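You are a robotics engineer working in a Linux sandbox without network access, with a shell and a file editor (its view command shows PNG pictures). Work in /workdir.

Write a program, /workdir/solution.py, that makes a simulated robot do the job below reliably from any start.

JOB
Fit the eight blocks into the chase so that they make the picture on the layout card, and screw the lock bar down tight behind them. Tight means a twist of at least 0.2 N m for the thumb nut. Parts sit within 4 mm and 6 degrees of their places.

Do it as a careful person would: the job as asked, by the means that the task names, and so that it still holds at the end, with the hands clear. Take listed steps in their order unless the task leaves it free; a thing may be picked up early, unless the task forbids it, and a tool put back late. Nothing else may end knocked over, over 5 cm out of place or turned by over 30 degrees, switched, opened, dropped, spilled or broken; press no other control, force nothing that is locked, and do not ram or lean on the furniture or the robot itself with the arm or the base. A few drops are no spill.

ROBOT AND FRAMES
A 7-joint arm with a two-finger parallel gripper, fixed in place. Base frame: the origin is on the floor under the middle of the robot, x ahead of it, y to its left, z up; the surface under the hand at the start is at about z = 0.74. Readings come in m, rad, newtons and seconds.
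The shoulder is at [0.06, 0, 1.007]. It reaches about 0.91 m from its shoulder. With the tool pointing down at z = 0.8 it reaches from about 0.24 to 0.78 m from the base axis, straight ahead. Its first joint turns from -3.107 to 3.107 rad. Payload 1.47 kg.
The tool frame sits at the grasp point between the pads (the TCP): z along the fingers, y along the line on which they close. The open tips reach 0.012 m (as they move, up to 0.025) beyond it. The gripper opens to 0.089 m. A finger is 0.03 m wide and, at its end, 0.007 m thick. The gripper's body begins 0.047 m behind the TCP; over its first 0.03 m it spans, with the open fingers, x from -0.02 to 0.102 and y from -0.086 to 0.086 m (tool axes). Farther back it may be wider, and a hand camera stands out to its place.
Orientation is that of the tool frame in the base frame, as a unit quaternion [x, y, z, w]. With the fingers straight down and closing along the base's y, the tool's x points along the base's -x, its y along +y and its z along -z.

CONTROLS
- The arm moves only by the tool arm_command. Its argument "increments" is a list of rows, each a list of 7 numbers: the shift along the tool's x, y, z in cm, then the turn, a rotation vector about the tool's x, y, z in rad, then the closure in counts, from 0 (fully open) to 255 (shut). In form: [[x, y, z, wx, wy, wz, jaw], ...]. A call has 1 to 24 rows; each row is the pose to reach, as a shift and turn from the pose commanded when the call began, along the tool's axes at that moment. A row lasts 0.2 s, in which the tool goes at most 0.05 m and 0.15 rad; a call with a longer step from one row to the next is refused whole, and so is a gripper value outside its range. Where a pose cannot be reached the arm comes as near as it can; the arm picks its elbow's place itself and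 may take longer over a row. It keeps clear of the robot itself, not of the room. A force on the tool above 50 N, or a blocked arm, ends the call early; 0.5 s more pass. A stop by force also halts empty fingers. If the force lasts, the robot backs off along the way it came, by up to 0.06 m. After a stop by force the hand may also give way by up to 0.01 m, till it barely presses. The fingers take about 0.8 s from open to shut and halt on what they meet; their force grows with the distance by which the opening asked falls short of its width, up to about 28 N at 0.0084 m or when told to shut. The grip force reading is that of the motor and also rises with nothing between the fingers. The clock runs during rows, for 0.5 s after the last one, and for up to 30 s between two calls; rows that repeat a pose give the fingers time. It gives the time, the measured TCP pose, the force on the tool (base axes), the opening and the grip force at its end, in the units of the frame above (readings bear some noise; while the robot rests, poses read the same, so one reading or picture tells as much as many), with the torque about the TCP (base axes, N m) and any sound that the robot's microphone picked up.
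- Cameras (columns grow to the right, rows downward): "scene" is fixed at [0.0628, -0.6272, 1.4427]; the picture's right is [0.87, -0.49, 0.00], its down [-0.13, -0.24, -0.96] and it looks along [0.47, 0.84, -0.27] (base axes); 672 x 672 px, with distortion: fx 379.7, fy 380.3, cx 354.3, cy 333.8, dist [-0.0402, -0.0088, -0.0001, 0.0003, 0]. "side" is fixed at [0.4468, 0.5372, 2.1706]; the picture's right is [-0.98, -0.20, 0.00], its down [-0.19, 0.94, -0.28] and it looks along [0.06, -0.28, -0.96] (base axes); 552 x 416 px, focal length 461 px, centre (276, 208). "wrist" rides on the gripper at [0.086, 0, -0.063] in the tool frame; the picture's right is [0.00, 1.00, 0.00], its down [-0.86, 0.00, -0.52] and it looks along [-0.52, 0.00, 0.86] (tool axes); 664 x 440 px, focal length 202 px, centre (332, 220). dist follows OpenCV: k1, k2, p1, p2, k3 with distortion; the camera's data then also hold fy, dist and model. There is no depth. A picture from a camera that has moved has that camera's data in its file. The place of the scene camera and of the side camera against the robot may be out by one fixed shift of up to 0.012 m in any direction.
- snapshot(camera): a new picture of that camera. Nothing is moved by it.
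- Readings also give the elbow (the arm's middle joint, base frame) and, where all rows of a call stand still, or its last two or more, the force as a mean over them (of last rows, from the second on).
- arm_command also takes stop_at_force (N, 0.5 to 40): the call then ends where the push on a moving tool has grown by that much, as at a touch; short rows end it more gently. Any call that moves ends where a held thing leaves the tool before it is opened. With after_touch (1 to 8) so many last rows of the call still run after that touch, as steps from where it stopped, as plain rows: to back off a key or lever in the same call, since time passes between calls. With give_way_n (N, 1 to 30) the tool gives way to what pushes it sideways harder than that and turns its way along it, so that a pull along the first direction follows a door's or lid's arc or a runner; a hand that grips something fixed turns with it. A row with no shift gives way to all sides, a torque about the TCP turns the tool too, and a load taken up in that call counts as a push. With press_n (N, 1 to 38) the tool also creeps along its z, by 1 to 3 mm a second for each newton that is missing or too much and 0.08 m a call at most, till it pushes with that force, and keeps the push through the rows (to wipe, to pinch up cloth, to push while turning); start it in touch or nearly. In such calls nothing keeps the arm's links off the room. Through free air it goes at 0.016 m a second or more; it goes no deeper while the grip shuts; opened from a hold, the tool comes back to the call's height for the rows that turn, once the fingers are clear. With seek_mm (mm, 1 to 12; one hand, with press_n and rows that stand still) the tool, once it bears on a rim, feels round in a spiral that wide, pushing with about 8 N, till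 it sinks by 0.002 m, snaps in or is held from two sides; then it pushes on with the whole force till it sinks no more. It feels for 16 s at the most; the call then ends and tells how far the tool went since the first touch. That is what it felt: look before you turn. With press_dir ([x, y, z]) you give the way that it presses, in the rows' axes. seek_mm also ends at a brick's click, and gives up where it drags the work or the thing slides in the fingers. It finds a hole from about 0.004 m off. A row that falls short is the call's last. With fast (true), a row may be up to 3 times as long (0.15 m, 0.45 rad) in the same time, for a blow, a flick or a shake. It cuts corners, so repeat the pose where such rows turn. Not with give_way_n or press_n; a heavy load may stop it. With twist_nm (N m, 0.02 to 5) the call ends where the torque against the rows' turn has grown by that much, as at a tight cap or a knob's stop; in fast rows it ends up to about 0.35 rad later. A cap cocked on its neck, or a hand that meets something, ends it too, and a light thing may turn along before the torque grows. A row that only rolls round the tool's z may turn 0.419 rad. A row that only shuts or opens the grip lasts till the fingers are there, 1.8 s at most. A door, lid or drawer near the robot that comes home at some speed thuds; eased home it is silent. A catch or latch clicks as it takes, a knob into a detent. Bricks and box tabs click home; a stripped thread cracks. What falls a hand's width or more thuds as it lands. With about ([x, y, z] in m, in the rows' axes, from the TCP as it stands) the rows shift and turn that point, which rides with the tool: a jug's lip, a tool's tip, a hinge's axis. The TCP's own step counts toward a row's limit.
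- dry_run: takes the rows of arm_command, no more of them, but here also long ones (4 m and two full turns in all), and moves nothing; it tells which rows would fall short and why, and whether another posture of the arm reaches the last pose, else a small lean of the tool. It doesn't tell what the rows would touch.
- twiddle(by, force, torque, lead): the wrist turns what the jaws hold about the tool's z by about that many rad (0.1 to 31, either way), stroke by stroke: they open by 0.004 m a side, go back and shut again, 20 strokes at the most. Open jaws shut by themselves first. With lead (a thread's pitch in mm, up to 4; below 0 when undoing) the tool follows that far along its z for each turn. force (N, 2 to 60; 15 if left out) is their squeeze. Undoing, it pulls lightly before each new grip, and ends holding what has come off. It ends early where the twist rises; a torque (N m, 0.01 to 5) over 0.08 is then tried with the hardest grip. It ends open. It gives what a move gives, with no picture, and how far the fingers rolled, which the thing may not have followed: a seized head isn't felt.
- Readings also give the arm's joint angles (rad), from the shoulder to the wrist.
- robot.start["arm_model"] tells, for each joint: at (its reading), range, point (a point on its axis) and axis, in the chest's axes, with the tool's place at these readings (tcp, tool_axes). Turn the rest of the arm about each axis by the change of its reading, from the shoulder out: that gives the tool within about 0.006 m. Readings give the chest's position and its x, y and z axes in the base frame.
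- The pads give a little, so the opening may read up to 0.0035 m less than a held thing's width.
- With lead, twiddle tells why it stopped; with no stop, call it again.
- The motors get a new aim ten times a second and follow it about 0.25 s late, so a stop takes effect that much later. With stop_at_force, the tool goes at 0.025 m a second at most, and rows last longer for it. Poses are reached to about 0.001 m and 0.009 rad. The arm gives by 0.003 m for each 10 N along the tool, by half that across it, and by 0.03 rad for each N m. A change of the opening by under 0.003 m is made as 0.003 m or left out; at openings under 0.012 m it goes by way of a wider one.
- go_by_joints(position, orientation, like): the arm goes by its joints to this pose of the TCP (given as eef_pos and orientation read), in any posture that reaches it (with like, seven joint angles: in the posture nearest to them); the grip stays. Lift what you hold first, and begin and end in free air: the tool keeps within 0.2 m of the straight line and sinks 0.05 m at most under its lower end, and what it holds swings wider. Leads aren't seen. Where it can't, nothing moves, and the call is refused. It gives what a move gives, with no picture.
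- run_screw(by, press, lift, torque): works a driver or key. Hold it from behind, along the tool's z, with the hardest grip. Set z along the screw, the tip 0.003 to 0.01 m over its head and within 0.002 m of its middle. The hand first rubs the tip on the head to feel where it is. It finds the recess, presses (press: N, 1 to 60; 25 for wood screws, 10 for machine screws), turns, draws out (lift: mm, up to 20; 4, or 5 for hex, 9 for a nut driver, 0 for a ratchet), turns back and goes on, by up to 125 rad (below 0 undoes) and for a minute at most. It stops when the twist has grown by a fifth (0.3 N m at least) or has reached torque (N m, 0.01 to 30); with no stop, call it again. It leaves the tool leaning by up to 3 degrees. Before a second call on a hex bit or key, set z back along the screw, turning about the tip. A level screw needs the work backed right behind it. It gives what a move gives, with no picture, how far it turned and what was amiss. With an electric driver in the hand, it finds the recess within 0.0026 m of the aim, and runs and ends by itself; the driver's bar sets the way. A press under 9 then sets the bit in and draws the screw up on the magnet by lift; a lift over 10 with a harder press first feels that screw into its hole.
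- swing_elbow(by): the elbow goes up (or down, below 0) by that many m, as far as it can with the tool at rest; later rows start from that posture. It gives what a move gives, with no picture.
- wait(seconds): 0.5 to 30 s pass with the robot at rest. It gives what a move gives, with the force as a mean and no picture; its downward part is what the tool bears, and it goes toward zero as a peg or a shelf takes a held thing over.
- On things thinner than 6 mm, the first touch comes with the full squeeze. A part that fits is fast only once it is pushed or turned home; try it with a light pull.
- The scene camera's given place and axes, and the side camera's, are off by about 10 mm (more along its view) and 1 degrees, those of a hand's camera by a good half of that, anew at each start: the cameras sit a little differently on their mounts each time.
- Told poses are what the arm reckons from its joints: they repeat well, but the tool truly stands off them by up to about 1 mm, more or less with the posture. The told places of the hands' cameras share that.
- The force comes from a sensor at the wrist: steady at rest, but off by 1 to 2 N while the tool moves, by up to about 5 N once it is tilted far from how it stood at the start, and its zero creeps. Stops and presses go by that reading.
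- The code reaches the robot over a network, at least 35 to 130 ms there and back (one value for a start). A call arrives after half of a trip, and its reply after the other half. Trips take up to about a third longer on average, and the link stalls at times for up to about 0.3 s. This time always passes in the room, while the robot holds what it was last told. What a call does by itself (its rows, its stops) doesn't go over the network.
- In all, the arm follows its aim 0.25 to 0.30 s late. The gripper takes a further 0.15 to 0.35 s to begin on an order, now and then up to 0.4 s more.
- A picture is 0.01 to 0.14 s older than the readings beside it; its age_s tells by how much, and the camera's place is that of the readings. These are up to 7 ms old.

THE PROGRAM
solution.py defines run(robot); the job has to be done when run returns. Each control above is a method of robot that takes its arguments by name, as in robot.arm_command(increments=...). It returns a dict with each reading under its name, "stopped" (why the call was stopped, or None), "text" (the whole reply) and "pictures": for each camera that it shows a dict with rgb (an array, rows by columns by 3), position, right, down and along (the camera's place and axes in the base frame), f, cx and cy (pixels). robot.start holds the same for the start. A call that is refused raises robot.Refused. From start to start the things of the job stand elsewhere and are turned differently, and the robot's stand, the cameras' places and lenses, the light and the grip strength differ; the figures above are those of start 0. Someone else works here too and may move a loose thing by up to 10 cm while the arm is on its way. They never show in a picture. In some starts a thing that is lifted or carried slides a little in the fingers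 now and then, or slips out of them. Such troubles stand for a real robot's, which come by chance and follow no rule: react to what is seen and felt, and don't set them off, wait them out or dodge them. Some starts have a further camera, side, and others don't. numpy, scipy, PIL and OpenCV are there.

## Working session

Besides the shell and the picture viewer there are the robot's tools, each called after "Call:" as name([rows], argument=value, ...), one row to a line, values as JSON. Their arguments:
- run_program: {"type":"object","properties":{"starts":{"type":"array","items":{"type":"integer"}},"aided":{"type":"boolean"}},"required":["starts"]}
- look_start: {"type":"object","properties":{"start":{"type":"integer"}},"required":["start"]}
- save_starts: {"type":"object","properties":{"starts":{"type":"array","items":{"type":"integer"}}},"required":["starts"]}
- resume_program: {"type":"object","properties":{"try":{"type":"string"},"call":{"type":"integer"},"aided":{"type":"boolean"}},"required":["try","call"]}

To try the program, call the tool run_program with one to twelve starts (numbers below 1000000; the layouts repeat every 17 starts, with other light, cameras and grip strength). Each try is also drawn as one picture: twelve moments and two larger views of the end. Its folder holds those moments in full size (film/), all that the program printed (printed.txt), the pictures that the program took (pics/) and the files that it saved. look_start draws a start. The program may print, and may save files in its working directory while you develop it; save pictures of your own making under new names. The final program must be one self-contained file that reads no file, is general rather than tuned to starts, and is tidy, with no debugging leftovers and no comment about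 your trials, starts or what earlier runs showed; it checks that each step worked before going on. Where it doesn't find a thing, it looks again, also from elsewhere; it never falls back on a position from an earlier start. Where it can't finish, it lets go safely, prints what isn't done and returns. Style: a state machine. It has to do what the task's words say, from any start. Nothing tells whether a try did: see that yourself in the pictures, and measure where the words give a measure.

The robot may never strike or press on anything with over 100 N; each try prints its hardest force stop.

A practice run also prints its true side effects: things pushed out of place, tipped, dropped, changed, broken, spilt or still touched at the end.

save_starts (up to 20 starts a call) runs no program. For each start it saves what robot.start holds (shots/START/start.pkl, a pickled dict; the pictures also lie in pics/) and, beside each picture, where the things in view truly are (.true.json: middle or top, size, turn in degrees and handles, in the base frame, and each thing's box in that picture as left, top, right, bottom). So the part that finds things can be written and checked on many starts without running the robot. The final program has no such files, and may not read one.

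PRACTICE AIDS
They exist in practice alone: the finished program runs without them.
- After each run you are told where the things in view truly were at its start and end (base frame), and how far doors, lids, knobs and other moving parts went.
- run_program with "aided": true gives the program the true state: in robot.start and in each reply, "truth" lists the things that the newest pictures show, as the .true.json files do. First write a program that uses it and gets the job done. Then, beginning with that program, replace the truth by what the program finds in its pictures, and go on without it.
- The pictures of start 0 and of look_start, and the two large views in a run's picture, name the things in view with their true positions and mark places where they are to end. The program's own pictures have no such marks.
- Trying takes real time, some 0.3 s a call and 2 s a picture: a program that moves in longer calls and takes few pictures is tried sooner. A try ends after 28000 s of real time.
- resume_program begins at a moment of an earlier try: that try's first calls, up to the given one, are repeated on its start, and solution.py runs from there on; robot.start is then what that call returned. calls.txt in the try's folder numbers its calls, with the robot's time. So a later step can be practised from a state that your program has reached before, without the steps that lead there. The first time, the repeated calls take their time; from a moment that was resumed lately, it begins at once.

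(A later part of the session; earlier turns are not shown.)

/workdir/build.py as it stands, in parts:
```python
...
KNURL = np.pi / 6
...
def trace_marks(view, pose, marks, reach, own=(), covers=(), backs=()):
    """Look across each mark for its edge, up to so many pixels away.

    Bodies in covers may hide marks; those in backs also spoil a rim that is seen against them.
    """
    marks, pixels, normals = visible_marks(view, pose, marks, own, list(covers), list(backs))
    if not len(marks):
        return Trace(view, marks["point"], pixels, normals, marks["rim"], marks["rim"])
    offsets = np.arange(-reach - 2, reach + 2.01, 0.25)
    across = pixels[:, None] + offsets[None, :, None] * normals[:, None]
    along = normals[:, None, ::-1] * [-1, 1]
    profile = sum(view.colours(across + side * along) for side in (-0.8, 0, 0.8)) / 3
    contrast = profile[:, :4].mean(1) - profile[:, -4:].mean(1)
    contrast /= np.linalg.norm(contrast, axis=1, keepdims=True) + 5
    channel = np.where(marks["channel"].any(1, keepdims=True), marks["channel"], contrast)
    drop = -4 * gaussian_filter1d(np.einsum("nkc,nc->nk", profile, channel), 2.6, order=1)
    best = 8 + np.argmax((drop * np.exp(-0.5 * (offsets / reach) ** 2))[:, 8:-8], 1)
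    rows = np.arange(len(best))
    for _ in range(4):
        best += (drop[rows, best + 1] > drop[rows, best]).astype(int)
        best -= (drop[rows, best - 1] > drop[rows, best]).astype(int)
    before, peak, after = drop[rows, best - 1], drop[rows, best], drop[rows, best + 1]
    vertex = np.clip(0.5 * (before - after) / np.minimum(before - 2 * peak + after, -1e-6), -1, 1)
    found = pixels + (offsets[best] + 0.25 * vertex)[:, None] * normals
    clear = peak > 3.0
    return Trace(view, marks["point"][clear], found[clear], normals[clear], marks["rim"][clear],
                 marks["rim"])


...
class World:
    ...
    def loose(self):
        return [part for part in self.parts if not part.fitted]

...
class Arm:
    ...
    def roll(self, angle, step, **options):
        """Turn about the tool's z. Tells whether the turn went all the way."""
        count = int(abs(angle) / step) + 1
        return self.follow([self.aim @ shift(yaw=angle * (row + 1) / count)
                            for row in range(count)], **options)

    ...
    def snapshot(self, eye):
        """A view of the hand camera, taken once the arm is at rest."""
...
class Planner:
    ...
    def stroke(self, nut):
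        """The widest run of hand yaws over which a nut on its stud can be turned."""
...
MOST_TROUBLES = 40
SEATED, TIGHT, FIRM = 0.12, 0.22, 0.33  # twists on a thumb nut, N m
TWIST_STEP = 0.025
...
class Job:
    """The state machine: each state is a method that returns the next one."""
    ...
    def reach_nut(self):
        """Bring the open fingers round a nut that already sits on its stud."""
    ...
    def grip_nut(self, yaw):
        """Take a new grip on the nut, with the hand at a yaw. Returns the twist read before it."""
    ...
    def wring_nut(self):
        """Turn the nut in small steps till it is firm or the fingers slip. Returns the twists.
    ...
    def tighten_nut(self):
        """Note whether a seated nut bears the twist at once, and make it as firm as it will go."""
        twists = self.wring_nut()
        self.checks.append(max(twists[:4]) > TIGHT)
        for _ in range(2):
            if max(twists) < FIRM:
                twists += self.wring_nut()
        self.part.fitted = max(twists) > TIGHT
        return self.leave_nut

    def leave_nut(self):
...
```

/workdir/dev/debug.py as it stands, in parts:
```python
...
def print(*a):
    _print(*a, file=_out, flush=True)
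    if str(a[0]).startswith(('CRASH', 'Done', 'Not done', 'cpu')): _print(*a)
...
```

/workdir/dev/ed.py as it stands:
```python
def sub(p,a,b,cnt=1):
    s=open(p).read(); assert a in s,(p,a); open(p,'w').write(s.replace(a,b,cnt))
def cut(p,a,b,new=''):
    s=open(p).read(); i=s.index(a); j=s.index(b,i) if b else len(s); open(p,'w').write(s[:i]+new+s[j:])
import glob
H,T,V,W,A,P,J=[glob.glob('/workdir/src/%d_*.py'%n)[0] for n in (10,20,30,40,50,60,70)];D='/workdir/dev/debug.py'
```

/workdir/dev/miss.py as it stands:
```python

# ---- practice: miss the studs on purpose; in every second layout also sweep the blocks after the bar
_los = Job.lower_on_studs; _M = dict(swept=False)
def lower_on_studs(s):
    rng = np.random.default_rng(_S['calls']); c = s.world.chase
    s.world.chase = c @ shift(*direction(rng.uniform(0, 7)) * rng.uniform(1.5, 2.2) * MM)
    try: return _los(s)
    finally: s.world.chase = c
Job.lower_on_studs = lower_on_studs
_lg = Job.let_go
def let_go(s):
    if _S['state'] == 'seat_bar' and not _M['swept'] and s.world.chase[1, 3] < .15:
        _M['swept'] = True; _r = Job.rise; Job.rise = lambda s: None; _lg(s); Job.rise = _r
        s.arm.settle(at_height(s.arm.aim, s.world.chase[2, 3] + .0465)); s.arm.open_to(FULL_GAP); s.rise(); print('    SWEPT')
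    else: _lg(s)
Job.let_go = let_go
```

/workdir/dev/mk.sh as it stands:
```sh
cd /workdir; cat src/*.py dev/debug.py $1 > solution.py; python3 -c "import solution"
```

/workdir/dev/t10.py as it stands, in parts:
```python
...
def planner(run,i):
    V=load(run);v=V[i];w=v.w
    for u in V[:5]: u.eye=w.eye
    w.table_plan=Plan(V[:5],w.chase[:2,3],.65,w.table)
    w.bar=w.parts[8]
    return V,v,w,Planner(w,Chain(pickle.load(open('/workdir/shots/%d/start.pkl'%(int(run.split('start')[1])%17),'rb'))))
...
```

```bash
cd /workdir; grep -v "^    #" runs/055_start304/dbg.txt | cut -c1-190; cat dev/drop.py dev/drop2.py | head -40
```

```text
[847s #10 v3] hunt right thumb nut  
    tumble right thumb nut share 0.44 tilt 58 [343.3 546.1 753.2] true [343. 546. 751.] 70 [386. 453. 773.] 0 chase [-146.1  196.    -3.3]
[874s #28 v7] approach right thumb nut  
[899s #32 v8] grasp right thumb nut w29 back0 aside1 tumbled1 rough1 [15.8 -8.6 25.8] y[ 0.5 -0.3 -0.8] lean -25 tilt 0 q [ 1.3  0.6 -0.3  1.6  0.2  0.9  2.7]
Trouble: the right thumb nut slipped out of the fingers
[908s #37 v8] recover right thumb nut  
[911s #39 v8] hunt right thumb nut  
    tumble right thumb nut share 0.42 tilt 93 [343.6 542.7 753.4] true [343. 542. 753.] 90 [386. 453. 773.] 0 chase [-144.1  189.7    3.4]
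[937s #62 v12] approach right thumb nut  
[946s #65 v13] grasp right thumb nut w23 back0 aside1 tumbled1 rough0 [ 13.4 -26.9  11.5] y[0. 0. 1.] lean -15 tilt 33 q [ 0.4  0.4  0.7  2.3  0.5  0.  -0.9]
[956s #70 v13] set_aside right thumb nut  
    hold False change [0. 0. 0. 0. 0. 0.]
[968s #77 v14] hunt right thumb nut  
    tumble right thumb nut share 0.63 tilt 92 [294.7 504.1 753.2] true [295. 504. 753.] 90 [386. 453. 773.] 0 chase [-158.   130.9    3. ]
[997s #100 v18] approach right thumb nut  
[1005s #103 v19] grasp right thumb nut w23 back0 aside1 tumbled1 rough0 [16.2 12.8 11.5] y[0. 0. 1.] lean -120 tilt 3 q [ 1.2  0.4 -0.   1.9  0.1  0.7 -0.1]
[1014s #108 v19] set_aside right thumb nut  
    hold False change [0. 0. 0. 0. 0. 0.]
[1028s #115 v20] hunt right thumb nut  
    tumble right thumb nut share 0.66 tilt 90 [288.7 497.4 753.2] true [288. 497. 753.] 90 [386. 453. 773.] 0 chase [-158.3  129.2    2.6]
[1056s #136 v24] approach right thumb nut  
[1064s #139 v25] grasp right thumb nut w25 back0 aside1 tumbled1 rough0 [-21.   -7.7  27.6] y[-0.3  0.9  0. ] lean 45 tilt 46 q [ 0.6  0.4  0.2  2.1  1.   0.9 -2.1]
[1074s #144 v25] set_aside right thumb nut  
    hold True change [-0.1 -0.   0.1 -0.   0.   0. ]
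[1086s #150 v26] approach right thumb nut  
[1094s #154 v27] grasp right thumb nut w26 back0 aside0 tumbled0 rough0 [ 0.  0. 33.] y[ 1.  -0.3  0. ] lean -0 tilt 0 q [ 1.5  0.5 -0.4  1.9  0.3  0.8  0.8]
[1104s #161 v29] bring right thumb nut  
    hold True change [ 0.1  0.  -0.3 -0.  -0.4 -0. ]
[1110s #164 v30] start_nut right thumb nut  
[1118s #171 v30] screw_nut right thumb nut  
    WRING right -45..40 grip 27.8 37 | 168.0 243.0
[1329s #309 v30] reach_nut left thumb nut  
[1335s #312 v30] tighten_nut left thumb nut  
    WRING left  -45..45 grip 27.8 11 16 13 17 12 12 4 3 14 15 17 24 27 26 28 33 32 31 34 | 168.0 231.0
[1361s #338 v30] reach_nut right thumb nut  
[1367s #341 v30] tighten_nut right thumb nut  
    WRING right -45..40 grip 27.7 26 36 | 167.0 231.0
[1378s #350 v30] reach_nut left thumb nut  
[1385s #353 v30] tighten_nut left thumb nut  
    WRING left  -45..45 grip 27.8 31 36 | 166.0 231.0
[1394s #362 v30] reach_nut right thumb nut  
[1401s #365 v30] tighten_nut right thumb nut  
    WRING right -45..40 grip 27.9 29 32 36 | 166.0 231.0
[1411s #375 v30] review right thumb nut  
[1431s #392 v32] finish right thumb nut  
Done: the forme is locked up.
cpu 27 views 32
CHASE 0.32216 0.30669 0.75054 -0.69204

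# ---- practice: let parts fall on purpose, to exercise the recovery
_follow = Arm.follow; _D = dict(done={}, rng=None)
def follow(s, poses, **o):
    j = _S['job']
    if _S['state'] == 'bring' and j.hold is not None and len(poses) > 4 and _D['done'].get(j.part.name, 0) < (2 if j.part.kind == 'nut' else 1):
        if _D['rng'] is None: _D['rng'] = np.random.default_rng(int(abs(j.world.eye.mount[0, 3]) * 1e7))
        _D['done'][j.part.name] = _D['done'].get(j.part.name, 0) + 1
        d = np.array([min(footprint_distance(carry(inverse(p) @ T @ j.hold, j.part.corners), b).min() for p, b in j.world.part_bodies(j.part) + [(j.world.chase, WALL_BOXES)]) for T in poses[:-1]])
        w = (d < -0.002) + (.5 if j.part.kind == 'nut' else .02); k = _D['rng'].choice(len(w), p=w / w.sum())
        _follow(s, poses[:k] + [between(poses[max(k - 1, 0)], poses[k], _D['rng'].random())]); s.open_to(j.grip.width + .008); s.follow(s.way_to(raised(s.aim, .03))); s.open_to(0); print('    DROP')
        return False
    return _follow(s, poses, **o)
Arm.follow = follow

# ---- practice: let parts fall on purpose, to exercise the recovery
_follow = Arm.follow; _D = dict(done={}, rng=None)
def follow(s, poses, **o):
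    j = _S['job']
    if _S['state'] == 'bring' and j.hold is not None and len(poses) > 4 and _D['done'].get(j.part.name, 0) < dict(nut=3, bar=2, block=0)[j.part.kind]:
        if _D['rng'] is None: _D['rng'] = np.random.default_rng(int(abs(j.world.eye.mount[0, 3]) * 1e7))
        _D['done'][j.part.name] = _D['done'].get(j.part.name, 0) + 1
        d = np.array([min(footprint_distance(carry(inverse(p) @ T @ j.hold, j.part.corners), b).min() for p, b in j.world.part_bodies(j.part) + [(j.world.chase, WALL_BOXES)]) for T in poses[:-1]])
        w = (d < -0.002) + (.5 if j.part.kind == 'nut' else .02); k = _D['rng'].choice(len(w), p=w / w.sum())
        _follow(s, poses[:k] + [between(poses[max(k - 1, 0)], poses[k], _D['rng'].random())]); s.open_to(j.grip.width + .008); s.follow(s.way_to(raised(s.aim, .03))); s.open_to(0); print('    DROP')
        return False
    return _follow(s, poses, **o)
Arm.follow = follow
```

```bash
cd /workdir; rm -rf dev/src_v21; cp -r src dev/src_v21; sed -n 1,9p dev/miss.py > dev/miss1.py; sh dev/mk.sh dev/miss1.py
```

```text
(no output)
```

Call:
run_program(starts=[308,309,310,311], aided=true)

```text
start 308: the program ran to its end; ended at 1207 s after 978 calls; force stops 0; side effects: none; picture: runs/056_start308/film.png
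truly, at the start (base frame, m): hook block middle [0.574, 0.033, 0.752], turned -149.0 degrees; large square block middle [0.131, 0.481, 0.752], turned 44.0 degrees; zigzag block middle [0.599, 0.227, 0.752], turned 162.0 degrees; branch block middle [0.244, 0.365, 0.752], turned -46.0 degrees; long block middle [0.268, 0.563, 0.752], turned 8.0 degrees; corner block middle [0.335, 0.489, 0.752], turned 168.0 degrees; short block middle [0.496, 0.126, 0.752], turned -153.0 degrees; small square block middle [0.668, 0.15, 0.752], turned 52.0 degrees; lock bar middle [0.733, 0.069, 0.757], turned 124.0 degrees; thumb nut middle [0.348, 0.393, 0.751], turned 13.0 degrees; thumb nut middle [0.357, 0.6, 0.751], turned -168.0 degrees; layout card middle [0.641, 0.455, 0.873], turned -39.0 degrees
truly, at the end (base frame, m): hook block middle [0.419, 0.335, 0.762], turned -44.0 degrees; large square block middle [0.466, 0.29, 0.762], turned -44.0 degrees; zigzag block middle [0.401, 0.317, 0.762], turned -44.0 degrees; branch block middle [0.421, 0.262, 0.762], turned -44.0 degrees; long block middle [0.374, 0.29, 0.762], turned -44.0 degrees; corner block middle [0.412, 0.235, 0.762], turned -44.0 degrees; short block middle [0.346, 0.281, 0.762], turned -44.0 degrees; small square block middle [0.374, 0.254, 0.762], turned -44.0 degrees; lock bar middle [0.47, 0.349, 0.767], turned -44.0 degrees; thumb nut middle [0.441, 0.384, 0.773], turned 178.0 degrees; thumb nut middle [0.504, 0.322, 0.773], turned 78.0 degrees; layout card middle [0.641, 0.455, 0.873], turned -39.0 degrees
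Done: the forme is locked up.
cpu 32 views 74

start 309: the program ran to its end; ended at 1284 s after 950 calls; force stops 0; side effects: none; picture: runs/056_start309/film.png
truly, at the start (base frame, m): hook block middle [0.458, 0.152, 0.752], turned 10.0 degrees; large square block middle [-0.031, 0.513, 0.752], turned 64.0 degrees; zigzag block middle [0.482, 0.41, 0.752], turned 24.0 degrees; branch block middle [0.162, 0.419, 0.752], turned -126.0 degrees; long block middle [0.084, 0.586, 0.752], turned -86.0 degrees; corner block middle [0.106, 0.479, 0.752], turned 111.0 degrees; short block middle [0.298, 0.209, 0.752], turned -135.0 degrees; small square block middle [0.357, 0.189, 0.752], turned 3.0 degrees; lock bar middle [0.674, 0.109, 0.757], turned 174.0 degrees; thumb nut middle [0.17, 0.664, 0.751], turned 139.0 degrees; thumb nut middle [-0.006, 0.627, 0.751], turned 1.0 degrees
truly, at the end (base frame, m): hook block middle [0.308, 0.419, 0.762], turned -44.0 degrees; large square block middle [0.355, 0.373, 0.762], turned -44.0 degrees; zigzag block middle [0.291, 0.4, 0.762], turned -44.0 degrees; branch block middle [0.31, 0.346, 0.762], turned -44.0 degrees; long block middle [0.263, 0.374, 0.762], turned -44.0 degrees; corner block middle [0.301, 0.318, 0.762], turned -44.0 degrees; short block middle [0.236, 0.364, 0.762], turned -44.0 degrees; small square block middle [0.263, 0.337, 0.762], turned -44.0 degrees; lock bar middle [0.359, 0.433, 0.767], turned -44.0 degrees; thumb nut middle [0.393, 0.406, 0.773], turned 4.0 degrees; thumb nut middle [0.33, 0.468, 0.773], turned -156.0 degrees; layout card middle [0.584, 0.549, 0.873], turned -42.0 degrees
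Done: the forme is locked up.
cpu 35 views 80

start 310: the program ran to its end; ended at 999 s after 754 calls; force stops 0; side effects: none; picture: runs/056_start310/film.png
truly, at the start (base frame, m): hook block middle [0.597, 0.047, 0.752], turned 59.0 degrees; large square block middle [0.227, 0.489, 0.752], turned -143.0 degrees; zigzag block middle [0.704, 0.29, 0.752], turned 63.0 degrees; branch block middle [0.333, 0.322, 0.752], turned -66.0 degrees; long block middle [0.342, 0.533, 0.752], turned 40.0 degrees; corner block middle [0.414, 0.464, 0.752], turned -176.0 degrees; short block middle [0.483, 0.149, 0.752], turned 177.0 degrees; small square block middle [0.548, 0.183, 0.752], turned 11.0 degrees; lock bar middle [0.698, -0.015, 0.757], turned 56.0 degrees; thumb nut middle [0.179, 0.674, 0.751], turned -132.0 degrees; thumb nut middle [0.303, 0.626, 0.751], turned -23.0 degrees; layout card middle [0.629, 0.626, 0.873], turned -35.0 degrees
truly, at the end (base frame, m): hook block middle [0.494, 0.389, 0.762], turned -50.0 degrees; large square block middle [0.537, 0.34, 0.762], turned -50.0 degrees; zigzag block middle [0.474, 0.373, 0.762], turned -50.0 degrees; branch block middle [0.489, 0.317, 0.762], turned -49.0 degrees; long block middle [0.444, 0.349, 0.762], turned -50.0 degrees; corner block middle [0.477, 0.29, 0.762], turned -50.0 degrees; short block middle [0.416, 0.342, 0.762], turned -50.0 degrees; small square block middle [0.441, 0.313, 0.762], turned -50.0 degrees; lock bar middle [0.545, 0.398, 0.767], turned -50.0 degrees; thumb nut middle [0.52, 0.436, 0.773], turned 101.0 degrees; thumb nut middle [0.577, 0.369, 0.773], turned -145.0 degrees; layout card middle [0.629, 0.626, 0.873], turned -35.0 degrees
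Done: the forme is locked up.
cpu 33 views 73

start 311: the program ran to its end; ended at 1486 s after 1185 calls; force stops 0; side effects: none; picture: runs/056_start311/film.png
truly, at the start (base frame, m): hook block middle [0.547, -0.234, 0.752], turned 63.0 degrees; large square block middle [0.424, 0.438, 0.752], turned 25.0 degrees; zigzag block middle [0.672, -0.008, 0.752], turned 43.0 degrees; branch block middle [0.474, 0.262, 0.752], turned -86.0 degrees; long block middle [0.627, 0.417, 0.752], turned 164.0 degrees; corner block middle [0.68, 0.292, 0.752], turned 120.0 degrees; short block middle [0.477, -0.031, 0.752], turned 169.0 degrees; small square block middle [0.629, -0.145, 0.752], turned -177.0 degrees; lock bar middle [0.669, -0.319, 0.757], turned 37.0 degrees; thumb nut middle [0.553, 0.601, 0.751], turned 136.0 degrees; thumb nut middle [0.361, 0.42, 0.751], turned -98.0 degrees
truly, at the end (base frame, m): hook block middle [0.587, 0.149, 0.762], turned -80.0 degrees; large square block middle [0.6, 0.085, 0.762], turned -80.0 degrees; zigzag block middle [0.562, 0.145, 0.762], turned -80.0 degrees; branch block middle [0.546, 0.089, 0.762], turned -79.0 degrees; long block middle [0.524, 0.139, 0.762], turned -80.0 degrees; corner block middle [0.524, 0.071, 0.762], turned -79.0 degrees; short block middle [0.497, 0.147, 0.762], turned -80.0 degrees; small square block middle [0.503, 0.109, 0.762], turned -80.0 degrees; lock bar middle [0.636, 0.133, 0.767], turned -80.0 degrees; thumb nut middle [0.633, 0.176, 0.773], turned 3.0 degrees; thumb nut middle [0.649, 0.09, 0.773], turned 41.0 degrees; layout card middle [0.871, 0.21, 0.873], turned -75.0 degrees
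Done: the forme is locked up.
cpu 43 views 82
```

```bash
cd /workdir; for r in runs/056_*; do echo == $r; grep -A3 "\] seat_bar\|\] start_nut" $r/dbg.txt | grep -v "^--\|screw_nut\|inspect" | cut -c1-130; grep "Trouble" $r/dbg.txt; grep "WRING" $r/dbg.txt | sed 's/    WRING //; s/\.0//g' | awk '{m=0; for(i=5;i<=NF && $i!="|";i++) if($i>m) m=$i; printf "%s:%d(%d) ", substr($1,1,1), m, i-5} END{print $4}'; done
```

```text
== runs/056_start308
[526s #422 v58] seat_bar lock bar  
    #429 arm_ [ 0.3  0.4 23.7 -0.   0.1  0.1] F[-0.3  1.1 -0.3] gap 11.9 TOUCH
    #430 arm_ [ 2.4  1.6 -0.4 -0.5 -1.5 -0. ] F[-0.6 -0.1  0.1] gap 11.9 stopped in row 2: it sank and bears again, or is held fro
[598s #473 v68] start_nut left thumb nut  
    #476 arm_ [-0.4  1.4  6.5  0.2  0.  -0.1] F[-1.6  2.8  0. ] gap 25.5 TOUCH
    #481 arm_ [ -0.3   0.3  41.1  -0.2  -0.2 -45. ] F[-1.3  3.2  0.4] gap 25.5 
[824s #636 v72] start_nut right thumb nut  
    #642 arm_ [ 0.   0.9 12.1 -0.  -0.2  0. ] F[ 0.1 -0.9  0.6] gap 25.5 TOUCH
    #643 arm_ [ 1.9 -0.6  5.   0.3 -0.2 -0.5] F[0.4 0.1 1. ] gap 24.8 stopped in row 2: it sank and bears again, or is held from t
l:35(14) r:30(13) l:31(14) l:30(7) l:27(9) r:31(6) r:29(8) r:33(5) l:30(8) l:27(9) l:28(7) r:31(5) r:31(6) r:29(7) 27.9
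== runs/056_start309
[536s #370 v67] seat_bar lock bar  
    #373 arm_ [-1.   0.8  0.3 -0.   0.2  0.2] F[-1.4  0.7 -0.6] gap 11.9 TOUCH
    offset [ 1.7 -0.6 -0.4  0.   0.   0.4]
[594s #405 v74] start_nut left thumb nut  
    #412 arm_ [-1.1 -0.6  6.2 -0.4 -0.   0. ] F[-1.1 -0.1  0.8] gap 25.2 TOUCH
    #417 arm_ [  0.6  -1.1  40.5   0.1   0.2 -45.6] F[ 0.9 -3.   1.1] gap 25.9 
[847s #584 v78] start_nut right thumb nut  
    #586 arm_ [ 0.   0.5 11.7  0.   0.   0.1] F[ 0.5 -0.4  1. ] gap 25.9 TOUCH
    #587 arm_ [-0.3 -0.9  4.2  0.3 -0.1  0.1] F[0.2 0.8 0.8] gap 25.5 stopped in row 2: it sank and bears again, or is held from t
Trouble: the small square block slipped out of the fingers
l:25(21) r:24(23) l:25(14) l:23(10) l:25(10) r:23(9) r:24(6) r:25(5) l:25(7) l:25(8) l:24(8) r:25(8) r:26(7) r:25(9) 21.2
== runs/056_start310
[463s #344 v62] seat_bar lock bar  
    #347 arm_ [0.1 1.2 0.1 0.2 0.2 0.1] F[-0.4  1.   4.7] gap 12.0 
    offset [ 0.3 -0.6  0.   0.   0.   0. ]
[502s #368 v68] start_nut left thumb nut  
    #371 arm_ [-0.6  0.7 12.5 -0.2  0.2  0.2] F[ 0.3 -0.5  0.6] gap 25.5 TOUCH
    #372 arm_ [ 1.1 -1.5  6.5  0.5 -0.1 -0.3] F[0.2 0.4 0.3] gap 25.3 stopped in row 2: it sank and bears again, or is held from t
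[719s #521 v72] start_nut right thumb nut  
    #523 arm_ [-0.4  1.4  6.7  0.2 -0.2 -0.1] F[0.1 0.7 0.8] gap 25.5 TOUCH
    #528 arm_ [ -0.3   0.3  40.4   0.    0.3 -39.9] F[-1.5  2.9  0.2] gap 25.5 
Trouble: the short block has been moved
l:37(4) r:35(14) l:35(9) r:34(2) l:36(4) r:33(10) 28.8
== runs/056_start311
[630s #534 v57] seat_bar lock bar  
    #536 arm_ [ 0.9  0.3  0.2  0.1 -0.3 -0.1] F[-0.1 -0.6  0.7] gap 12.0 TOUCH
    offset [-2.2 -0.6 -0.4  0.   0.  -0.2]
[720s #608 v67] start_nut left thumb nut  
    #610 arm_ [-0.1  0.8 12.2  0.3  0.1  0.2] F[-1.1 -0.2  0.6] gap 25.6 TOUCH
    #611 arm_ [ 1.8  0.7  6.4  0.7 -0.2 -0. ] F[-0.6  0.4  0.3] gap 25.6 stopped in row 2: it sank and bears again, or is held fro
[1070s #850 v80] start_nut right thumb nut  
    #852 arm_ [ 0.1  0.3 11.9  0.1 -0.3  0.2] F[-0.2 -0.8  1. ] gap 25.6 TOUCH
    #853 arm_ [-2.  -1.2  5.3  0.4 -0.6 -0.2] F[-0.1 -0.4  0.6] gap 24.8 stopped in row 2: it sank and bears again, or is held fro
Trouble: the right thumb nut slipped out of the fingers
l:30(9) r:28(14) l:31(14) l:28(8) l:27(9) r:28(7) r:30(6) r:34(4) l:28(9) l:29(8) l:28(8) r:31(4) r:32(7) r:28(8) 24.6
```

```bash
cd /workdir/dev; python3 - <<'EOF'
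from ed import *
sub(J,"0.12, 0.22, 0.33","0.12, 0.2, 0.33")
sub(J,"max(twists[:4]) > TIGHT","max(twists[:3]) > TIGHT")
sub(J,'''        for _ in range(2):
            if max(twists) < FIRM:''','''        for _ in range(4):
            if max(twists) < FIRM:''')
EOF
cat > undo.py <<'EOF'

# ---- practice: after the job, wait and then measure the twist that undoes each nut
_finish = Job.finish
def finish(s):
    _finish(s); arm = s.arm
    if s.world.loose(): return
    for _ in range(10): arm.robot.wait(seconds=30)
    for s.part in s.world.nuts:
        s.reach_nut()
        end, begin = s.planner.stroke(s.part)
        yaw = end + (s.part.bite + 0.1 - end) % KNURL
        zero = s.grip_nut(yaw); out = []
        def true():
            c = (s.world.chase @ s.part.home)[:2, 3]
            return min((t for t in arm.robot.snapshot(camera='wrist')['truth'] if 'nut' in t['name']), key=lambda t: np.linalg.norm(t['centre'][:2] - c))['yaw']
        y0 = true()
        for k in range(30):
            arm.roll(-0.025, 0.05); m = zero - arm.twist; y = (true() - y0 + 180) % 360 - 180
            out.append('%.0f@%.0f' % (100 * m, y))
            if y > 5: break
        print('UNDO', s.part.name, *out)
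        for _ in range(4): s.wring_nut()
        s.leave_nut()
Job.finish = finish
EOF
cd ..; sh dev/mk.sh dev/undo.py
```

```text
(no output)
```

Call:
run_program(starts=[309,305,310,308], aided=true)

```text
start 309: the program ran to its end; ended at 2148 s after 1483 calls; force stops 0; side effects: none; picture: runs/057_start309/film.png
truly, at the start (base frame, m): hook block middle [0.458, 0.152, 0.752], turned 10.0 degrees; large square block middle [-0.031, 0.513, 0.752], turned 64.0 degrees; zigzag block middle [0.482, 0.41, 0.752], turned 24.0 degrees; branch block middle [0.162, 0.419, 0.752], turned -126.0 degrees; long block middle [0.084, 0.586, 0.752], turned -86.0 degrees; corner block middle [0.106, 0.479, 0.752], turned 111.0 degrees; short block middle [0.298, 0.209, 0.752], turned -135.0 degrees; small square block middle [0.357, 0.189, 0.752], turned 3.0 degrees; lock bar middle [0.674, 0.109, 0.757], turned 174.0 degrees; thumb nut middle [0.17, 0.664, 0.751], turned 139.0 degrees; thumb nut middle [-0.006, 0.627, 0.751], turned 1.0 degrees
truly, at the end (base frame, m): hook block middle [0.309, 0.418, 0.762], turned -44.0 degrees; large square block middle [0.356, 0.374, 0.762], turned -45.0 degrees; zigzag block middle [0.291, 0.4, 0.762], turned -44.0 degrees; branch block middle [0.31, 0.346, 0.762], turned -44.0 degrees; long block middle [0.263, 0.374, 0.762], turned -44.0 degrees; corner block middle [0.301, 0.319, 0.762], turned -44.0 degrees; short block middle [0.236, 0.364, 0.762], turned -44.0 degrees; small square block middle [0.263, 0.337, 0.762], turned -44.0 degrees; lock bar middle [0.359, 0.433, 0.767], turned -45.0 degrees; thumb nut middle [0.393, 0.406, 0.773], turned 116.0 degrees; thumb nut middle [0.33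, 0.468, 0.773], turned 95.0 degrees; layout card middle [0.584, 0.549, 0.873], turned -42.0 degrees
Done: the forme is locked up.
cpu 55 views 110

start 305: the program ran to its end; ended at 2051 s after 1481 calls; force stops 0; side effects: none; picture: runs/057_start305/film.png
truly, at the start (base frame, m): hook block middle [0.526, 0.082, 0.752], turned 120.0 degrees; large square block middle [0.12, 0.481, 0.752], turned 56.0 degrees; zigzag block middle [0.525, 0.245, 0.752], turned 86.0 degrees; branch block middle [0.187, 0.369, 0.752], turned -2.0 degrees; long block middle [0.138, 0.591, 0.752], turned -101.0 degrees; corner block middle [0.278, 0.449, 0.752], turned -58.0 degrees; short block middle [0.439, 0.196, 0.752], turned -115.0 degrees; small square block middle [0.466, 0.139, 0.752], turned 68.0 degrees; lock bar middle [0.778, 0.115, 0.757], turned 159.0 degrees; thumb nut middle [0.005, 0.715, 0.751], turned -119.0 degrees; thumb nut middle [0.23, 0.645, 0.751], turned -119.0 degrees
truly, at the end (base frame, m): hook block middle [0.374, 0.387, 0.762], turned -38.0 degrees; large square block middle [0.426, 0.348, 0.762], turned -38.0 degrees; zigzag block middle [0.358, 0.367, 0.762], turned -38.0 degrees; branch block middle [0.383, 0.315, 0.762], turned -38.0 degrees; long block middle [0.333, 0.337, 0.762], turned -38.0 degrees; corner block middle [0.377, 0.287, 0.762], turned -38.0 degrees; short block middle [0.307, 0.325, 0.762], turned -38.0 degrees; small square block middle [0.338, 0.301, 0.762], turned -38.0 degrees; lock bar middle [0.422, 0.408, 0.767], turned -38.0 degrees; thumb nut middle [0.39, 0.438, 0.773], turned 12.0 degrees; thumb nut middle [0.46, 0.383, 0.773], turned 109.0 degrees; layout card middle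 [0.509, 0.509, 0.873], turned -38.0 degrees
Done: the forme is locked up.
cpu 70 views 105

start 310: the program ran to its end; ended at 1418 s after 915 calls; force stops 0; side effects: none; picture: runs/057_start310/film.png
truly, at the start (base frame, m): hook block middle [0.597, 0.047, 0.752], turned 59.0 degrees; large square block middle [0.227, 0.489, 0.752], turned -143.0 degrees; zigzag block middle [0.704, 0.29, 0.752], turned 63.0 degrees; branch block middle [0.333, 0.322, 0.752], turned -66.0 degrees; long block middle [0.342, 0.533, 0.752], turned 40.0 degrees; corner block middle [0.414, 0.464, 0.752], turned -176.0 degrees; short block middle [0.483, 0.149, 0.752], turned 177.0 degrees; small square block middle [0.548, 0.183, 0.752], turned 11.0 degrees; lock bar middle [0.698, -0.015, 0.757], turned 56.0 degrees; thumb nut middle [0.179, 0.674, 0.751], turned -132.0 degrees; thumb nut middle [0.303, 0.626, 0.751], turned -23.0 degrees; layout card middle [0.629, 0.626, 0.873], turned -35.0 degrees
truly, at the end (base frame, m): hook block middle [0.494, 0.389, 0.762], turned -50.0 degrees; large square block middle [0.537, 0.34, 0.762], turned -50.0 degrees; zigzag block middle [0.474, 0.373, 0.762], turned -50.0 degrees; branch block middle [0.489, 0.317, 0.762], turned -50.0 degrees; long block middle [0.444, 0.349, 0.762], turned -50.0 degrees; corner block middle [0.478, 0.29, 0.762], turned -50.0 degrees; short block middle [0.417, 0.342, 0.762], turned -50.0 degrees; small square block middle [0.441, 0.313, 0.762], turned -50.0 degrees; lock bar middle [0.546, 0.399, 0.767], turned -50.0 degrees; thumb nut middle [0.577, 0.369, 0.773], turned 85.0 degrees; thumb nut middle [0.52, 0.436, 0.773], turned -145.0 degrees; layout card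 middle [0.629, 0.626, 0.873], turned -35.0 degrees
Done: the forme is locked up.
cpu 32 views 68

start 308: the program ran to its end; ended at 1676 s after 1230 calls; force stops 0; side effects: none; picture: runs/057_start308/film.png
truly, at the start (base frame, m): hook block middle [0.574, 0.033, 0.752], turned -149.0 degrees; large square block middle [0.131, 0.481, 0.752], turned 44.0 degrees; zigzag block middle [0.599, 0.227, 0.752], turned 162.0 degrees; branch block middle [0.244, 0.365, 0.752], turned -46.0 degrees; long block middle [0.268, 0.563, 0.752], turned 8.0 degrees; corner block middle [0.335, 0.489, 0.752], turned 168.0 degrees; short block middle [0.496, 0.126, 0.752], turned -153.0 degrees; small square block middle [0.668, 0.15, 0.752], turned 52.0 degrees; lock bar middle [0.733, 0.069, 0.757], turned 124.0 degrees; thumb nut middle [0.348, 0.393, 0.751], turned 13.0 degrees; thumb nut middle [0.357, 0.6, 0.751], turned -168.0 degrees; layout card middle [0.641, 0.455, 0.873], turned -39.0 degrees
truly, at the end (base frame, m): hook block middle [0.419, 0.335, 0.762], turned -44.0 degrees; large square block middle [0.466, 0.29, 0.762], turned -44.0 degrees; zigzag block middle [0.401, 0.317, 0.762], turned -44.0 degrees; branch block middle [0.421, 0.262, 0.762], turned -44.0 degrees; long block middle [0.374, 0.29, 0.762], turned -44.0 degrees; corner block middle [0.412, 0.235, 0.762], turned -44.0 degrees; short block middle [0.346, 0.281, 0.762], turned -44.0 degrees; small square block middle [0.374, 0.254, 0.762], turned -44.0 degrees; lock bar middle [0.469, 0.351, 0.767], turned -44.0 degrees; thumb nut middle [0.441, 0.384, 0.773], turned -139.0 degrees; thumb nut middle [0.504, 0.322, 0.773], turned 69.0 degrees; layout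 card middle [0.641, 0.455, 0.873], turned -39.0 degrees
Done: the forme is locked up.
cpu 36 views 73
```

```bash
cd /workdir && grep "UNDO\|Trouble" runs/057_*/dbg.txt | cut -c1-400; awk 'length>100' src/*.py; wc -l src/*.py; ls runs | tail -8
```

```text
runs/057_start305/dbg.txt:Trouble: the small square block slipped out of the fingers
runs/057_start305/dbg.txt:Trouble: the small square block slipped out of the fingers
runs/057_start305/dbg.txt:Trouble: the left thumb nut slipped out of the fingers
runs/057_start305/dbg.txt:UNDO left thumb nut 15@0 18@1 22@1 20@1 16@1 17@1 14@1 17@1 16@2 14@2 11@2 10@2 8@2 8@2 7@2 3@2 2@2 9@2 13@2 18@2 25@2 23@3 29@3 23@3 24@3 18@3 20@3 20@4 19@4 17@4
runs/057_start305/dbg.txt:UNDO right thumb nut 21@1 22@1 22@1 17@1 14@1 14@1 13@1 14@1 15@2 9@2 10@2 6@2 9@2 7@2 -1@2 1@2 5@2 12@2 16@2 22@2 21@2 28@3 23@3 21@3 21@3 18@3 18@3 16@3 13@4 12@4
runs/057_start308/dbg.txt:UNDO left thumb nut 25@1 23@1 19@1 20@1 19@1 17@1 12@1 16@1 13@2 12@2 9@2 10@2 8@2 3@2 -1@2 -2@2 6@2 12@2 19@2 21@2 31@2 32@3 27@3 16@3 18@3 22@3 21@3 20@3 18@4 18@4
runs/057_start308/dbg.txt:UNDO right thumb nut 20@0 28@0 25@0 20@0 16@1 21@1 18@1 16@1 15@1 13@1 12@1 10@1 9@1 7@1 5@1 0@1 -1@1 5@1 9@1 18@2 21@2 21@2 32@2 26@2 24@3 21@3 19@3 23@3 19@3 21@3
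runs/057_start309/dbg.txt:Trouble: the right thumb nut slipped out of the fingers
runs/057_start309/dbg.txt:Trouble: the right thumb nut slipped out of the fingers
runs/057_start309/dbg.txt:Trouble: the right thumb nut slipped out of the fingers
runs/057_start309/dbg.txt:UNDO left thumb nut 24@0 18@0 20@0 19@0 17@0 17@0 16@0 15@0 13@0 11@0 10@0 8@0 8@0 2@0 2@0 1@0 10@0 15@0 21@0 22@0 23@0 24@1 20@1 18@1 17@1 18@1 18@1 17@1 14@1 12@1
runs/057_start309/dbg.txt:UNDO right thumb nut 20@0 21@0 21@1 16@1 15@1 16@1 15@1 15@1 12@1 11@1 10@1 8@1 7@1 6@1 2@1 2@1 7@2 11@2 13@2 22@2 28@2 24@2 23@2 20@3 18@3 17@3 16@3 15@3 16@3 13@3
runs/057_start310/dbg.txt:UNDO left thumb nut 22@1 22@3 22@4 19@5 21@7
runs/057_start310/dbg.txt:UNDO right thumb nut 28@1 22@2 23@3 20@5 17@6
   104 src/10_head.py
   483 src/20_things.py
   301 src/30_view.py
   254 src/40_world.py
   160 src/45_tumble.py
   183 src/50_arm.py
   276 src/60_plan.py
   589 src/70_job.py
  2350 total
056_start308
056_start309
056_start310
056_start311
057_start305
057_start308
057_start309
057_start310
```

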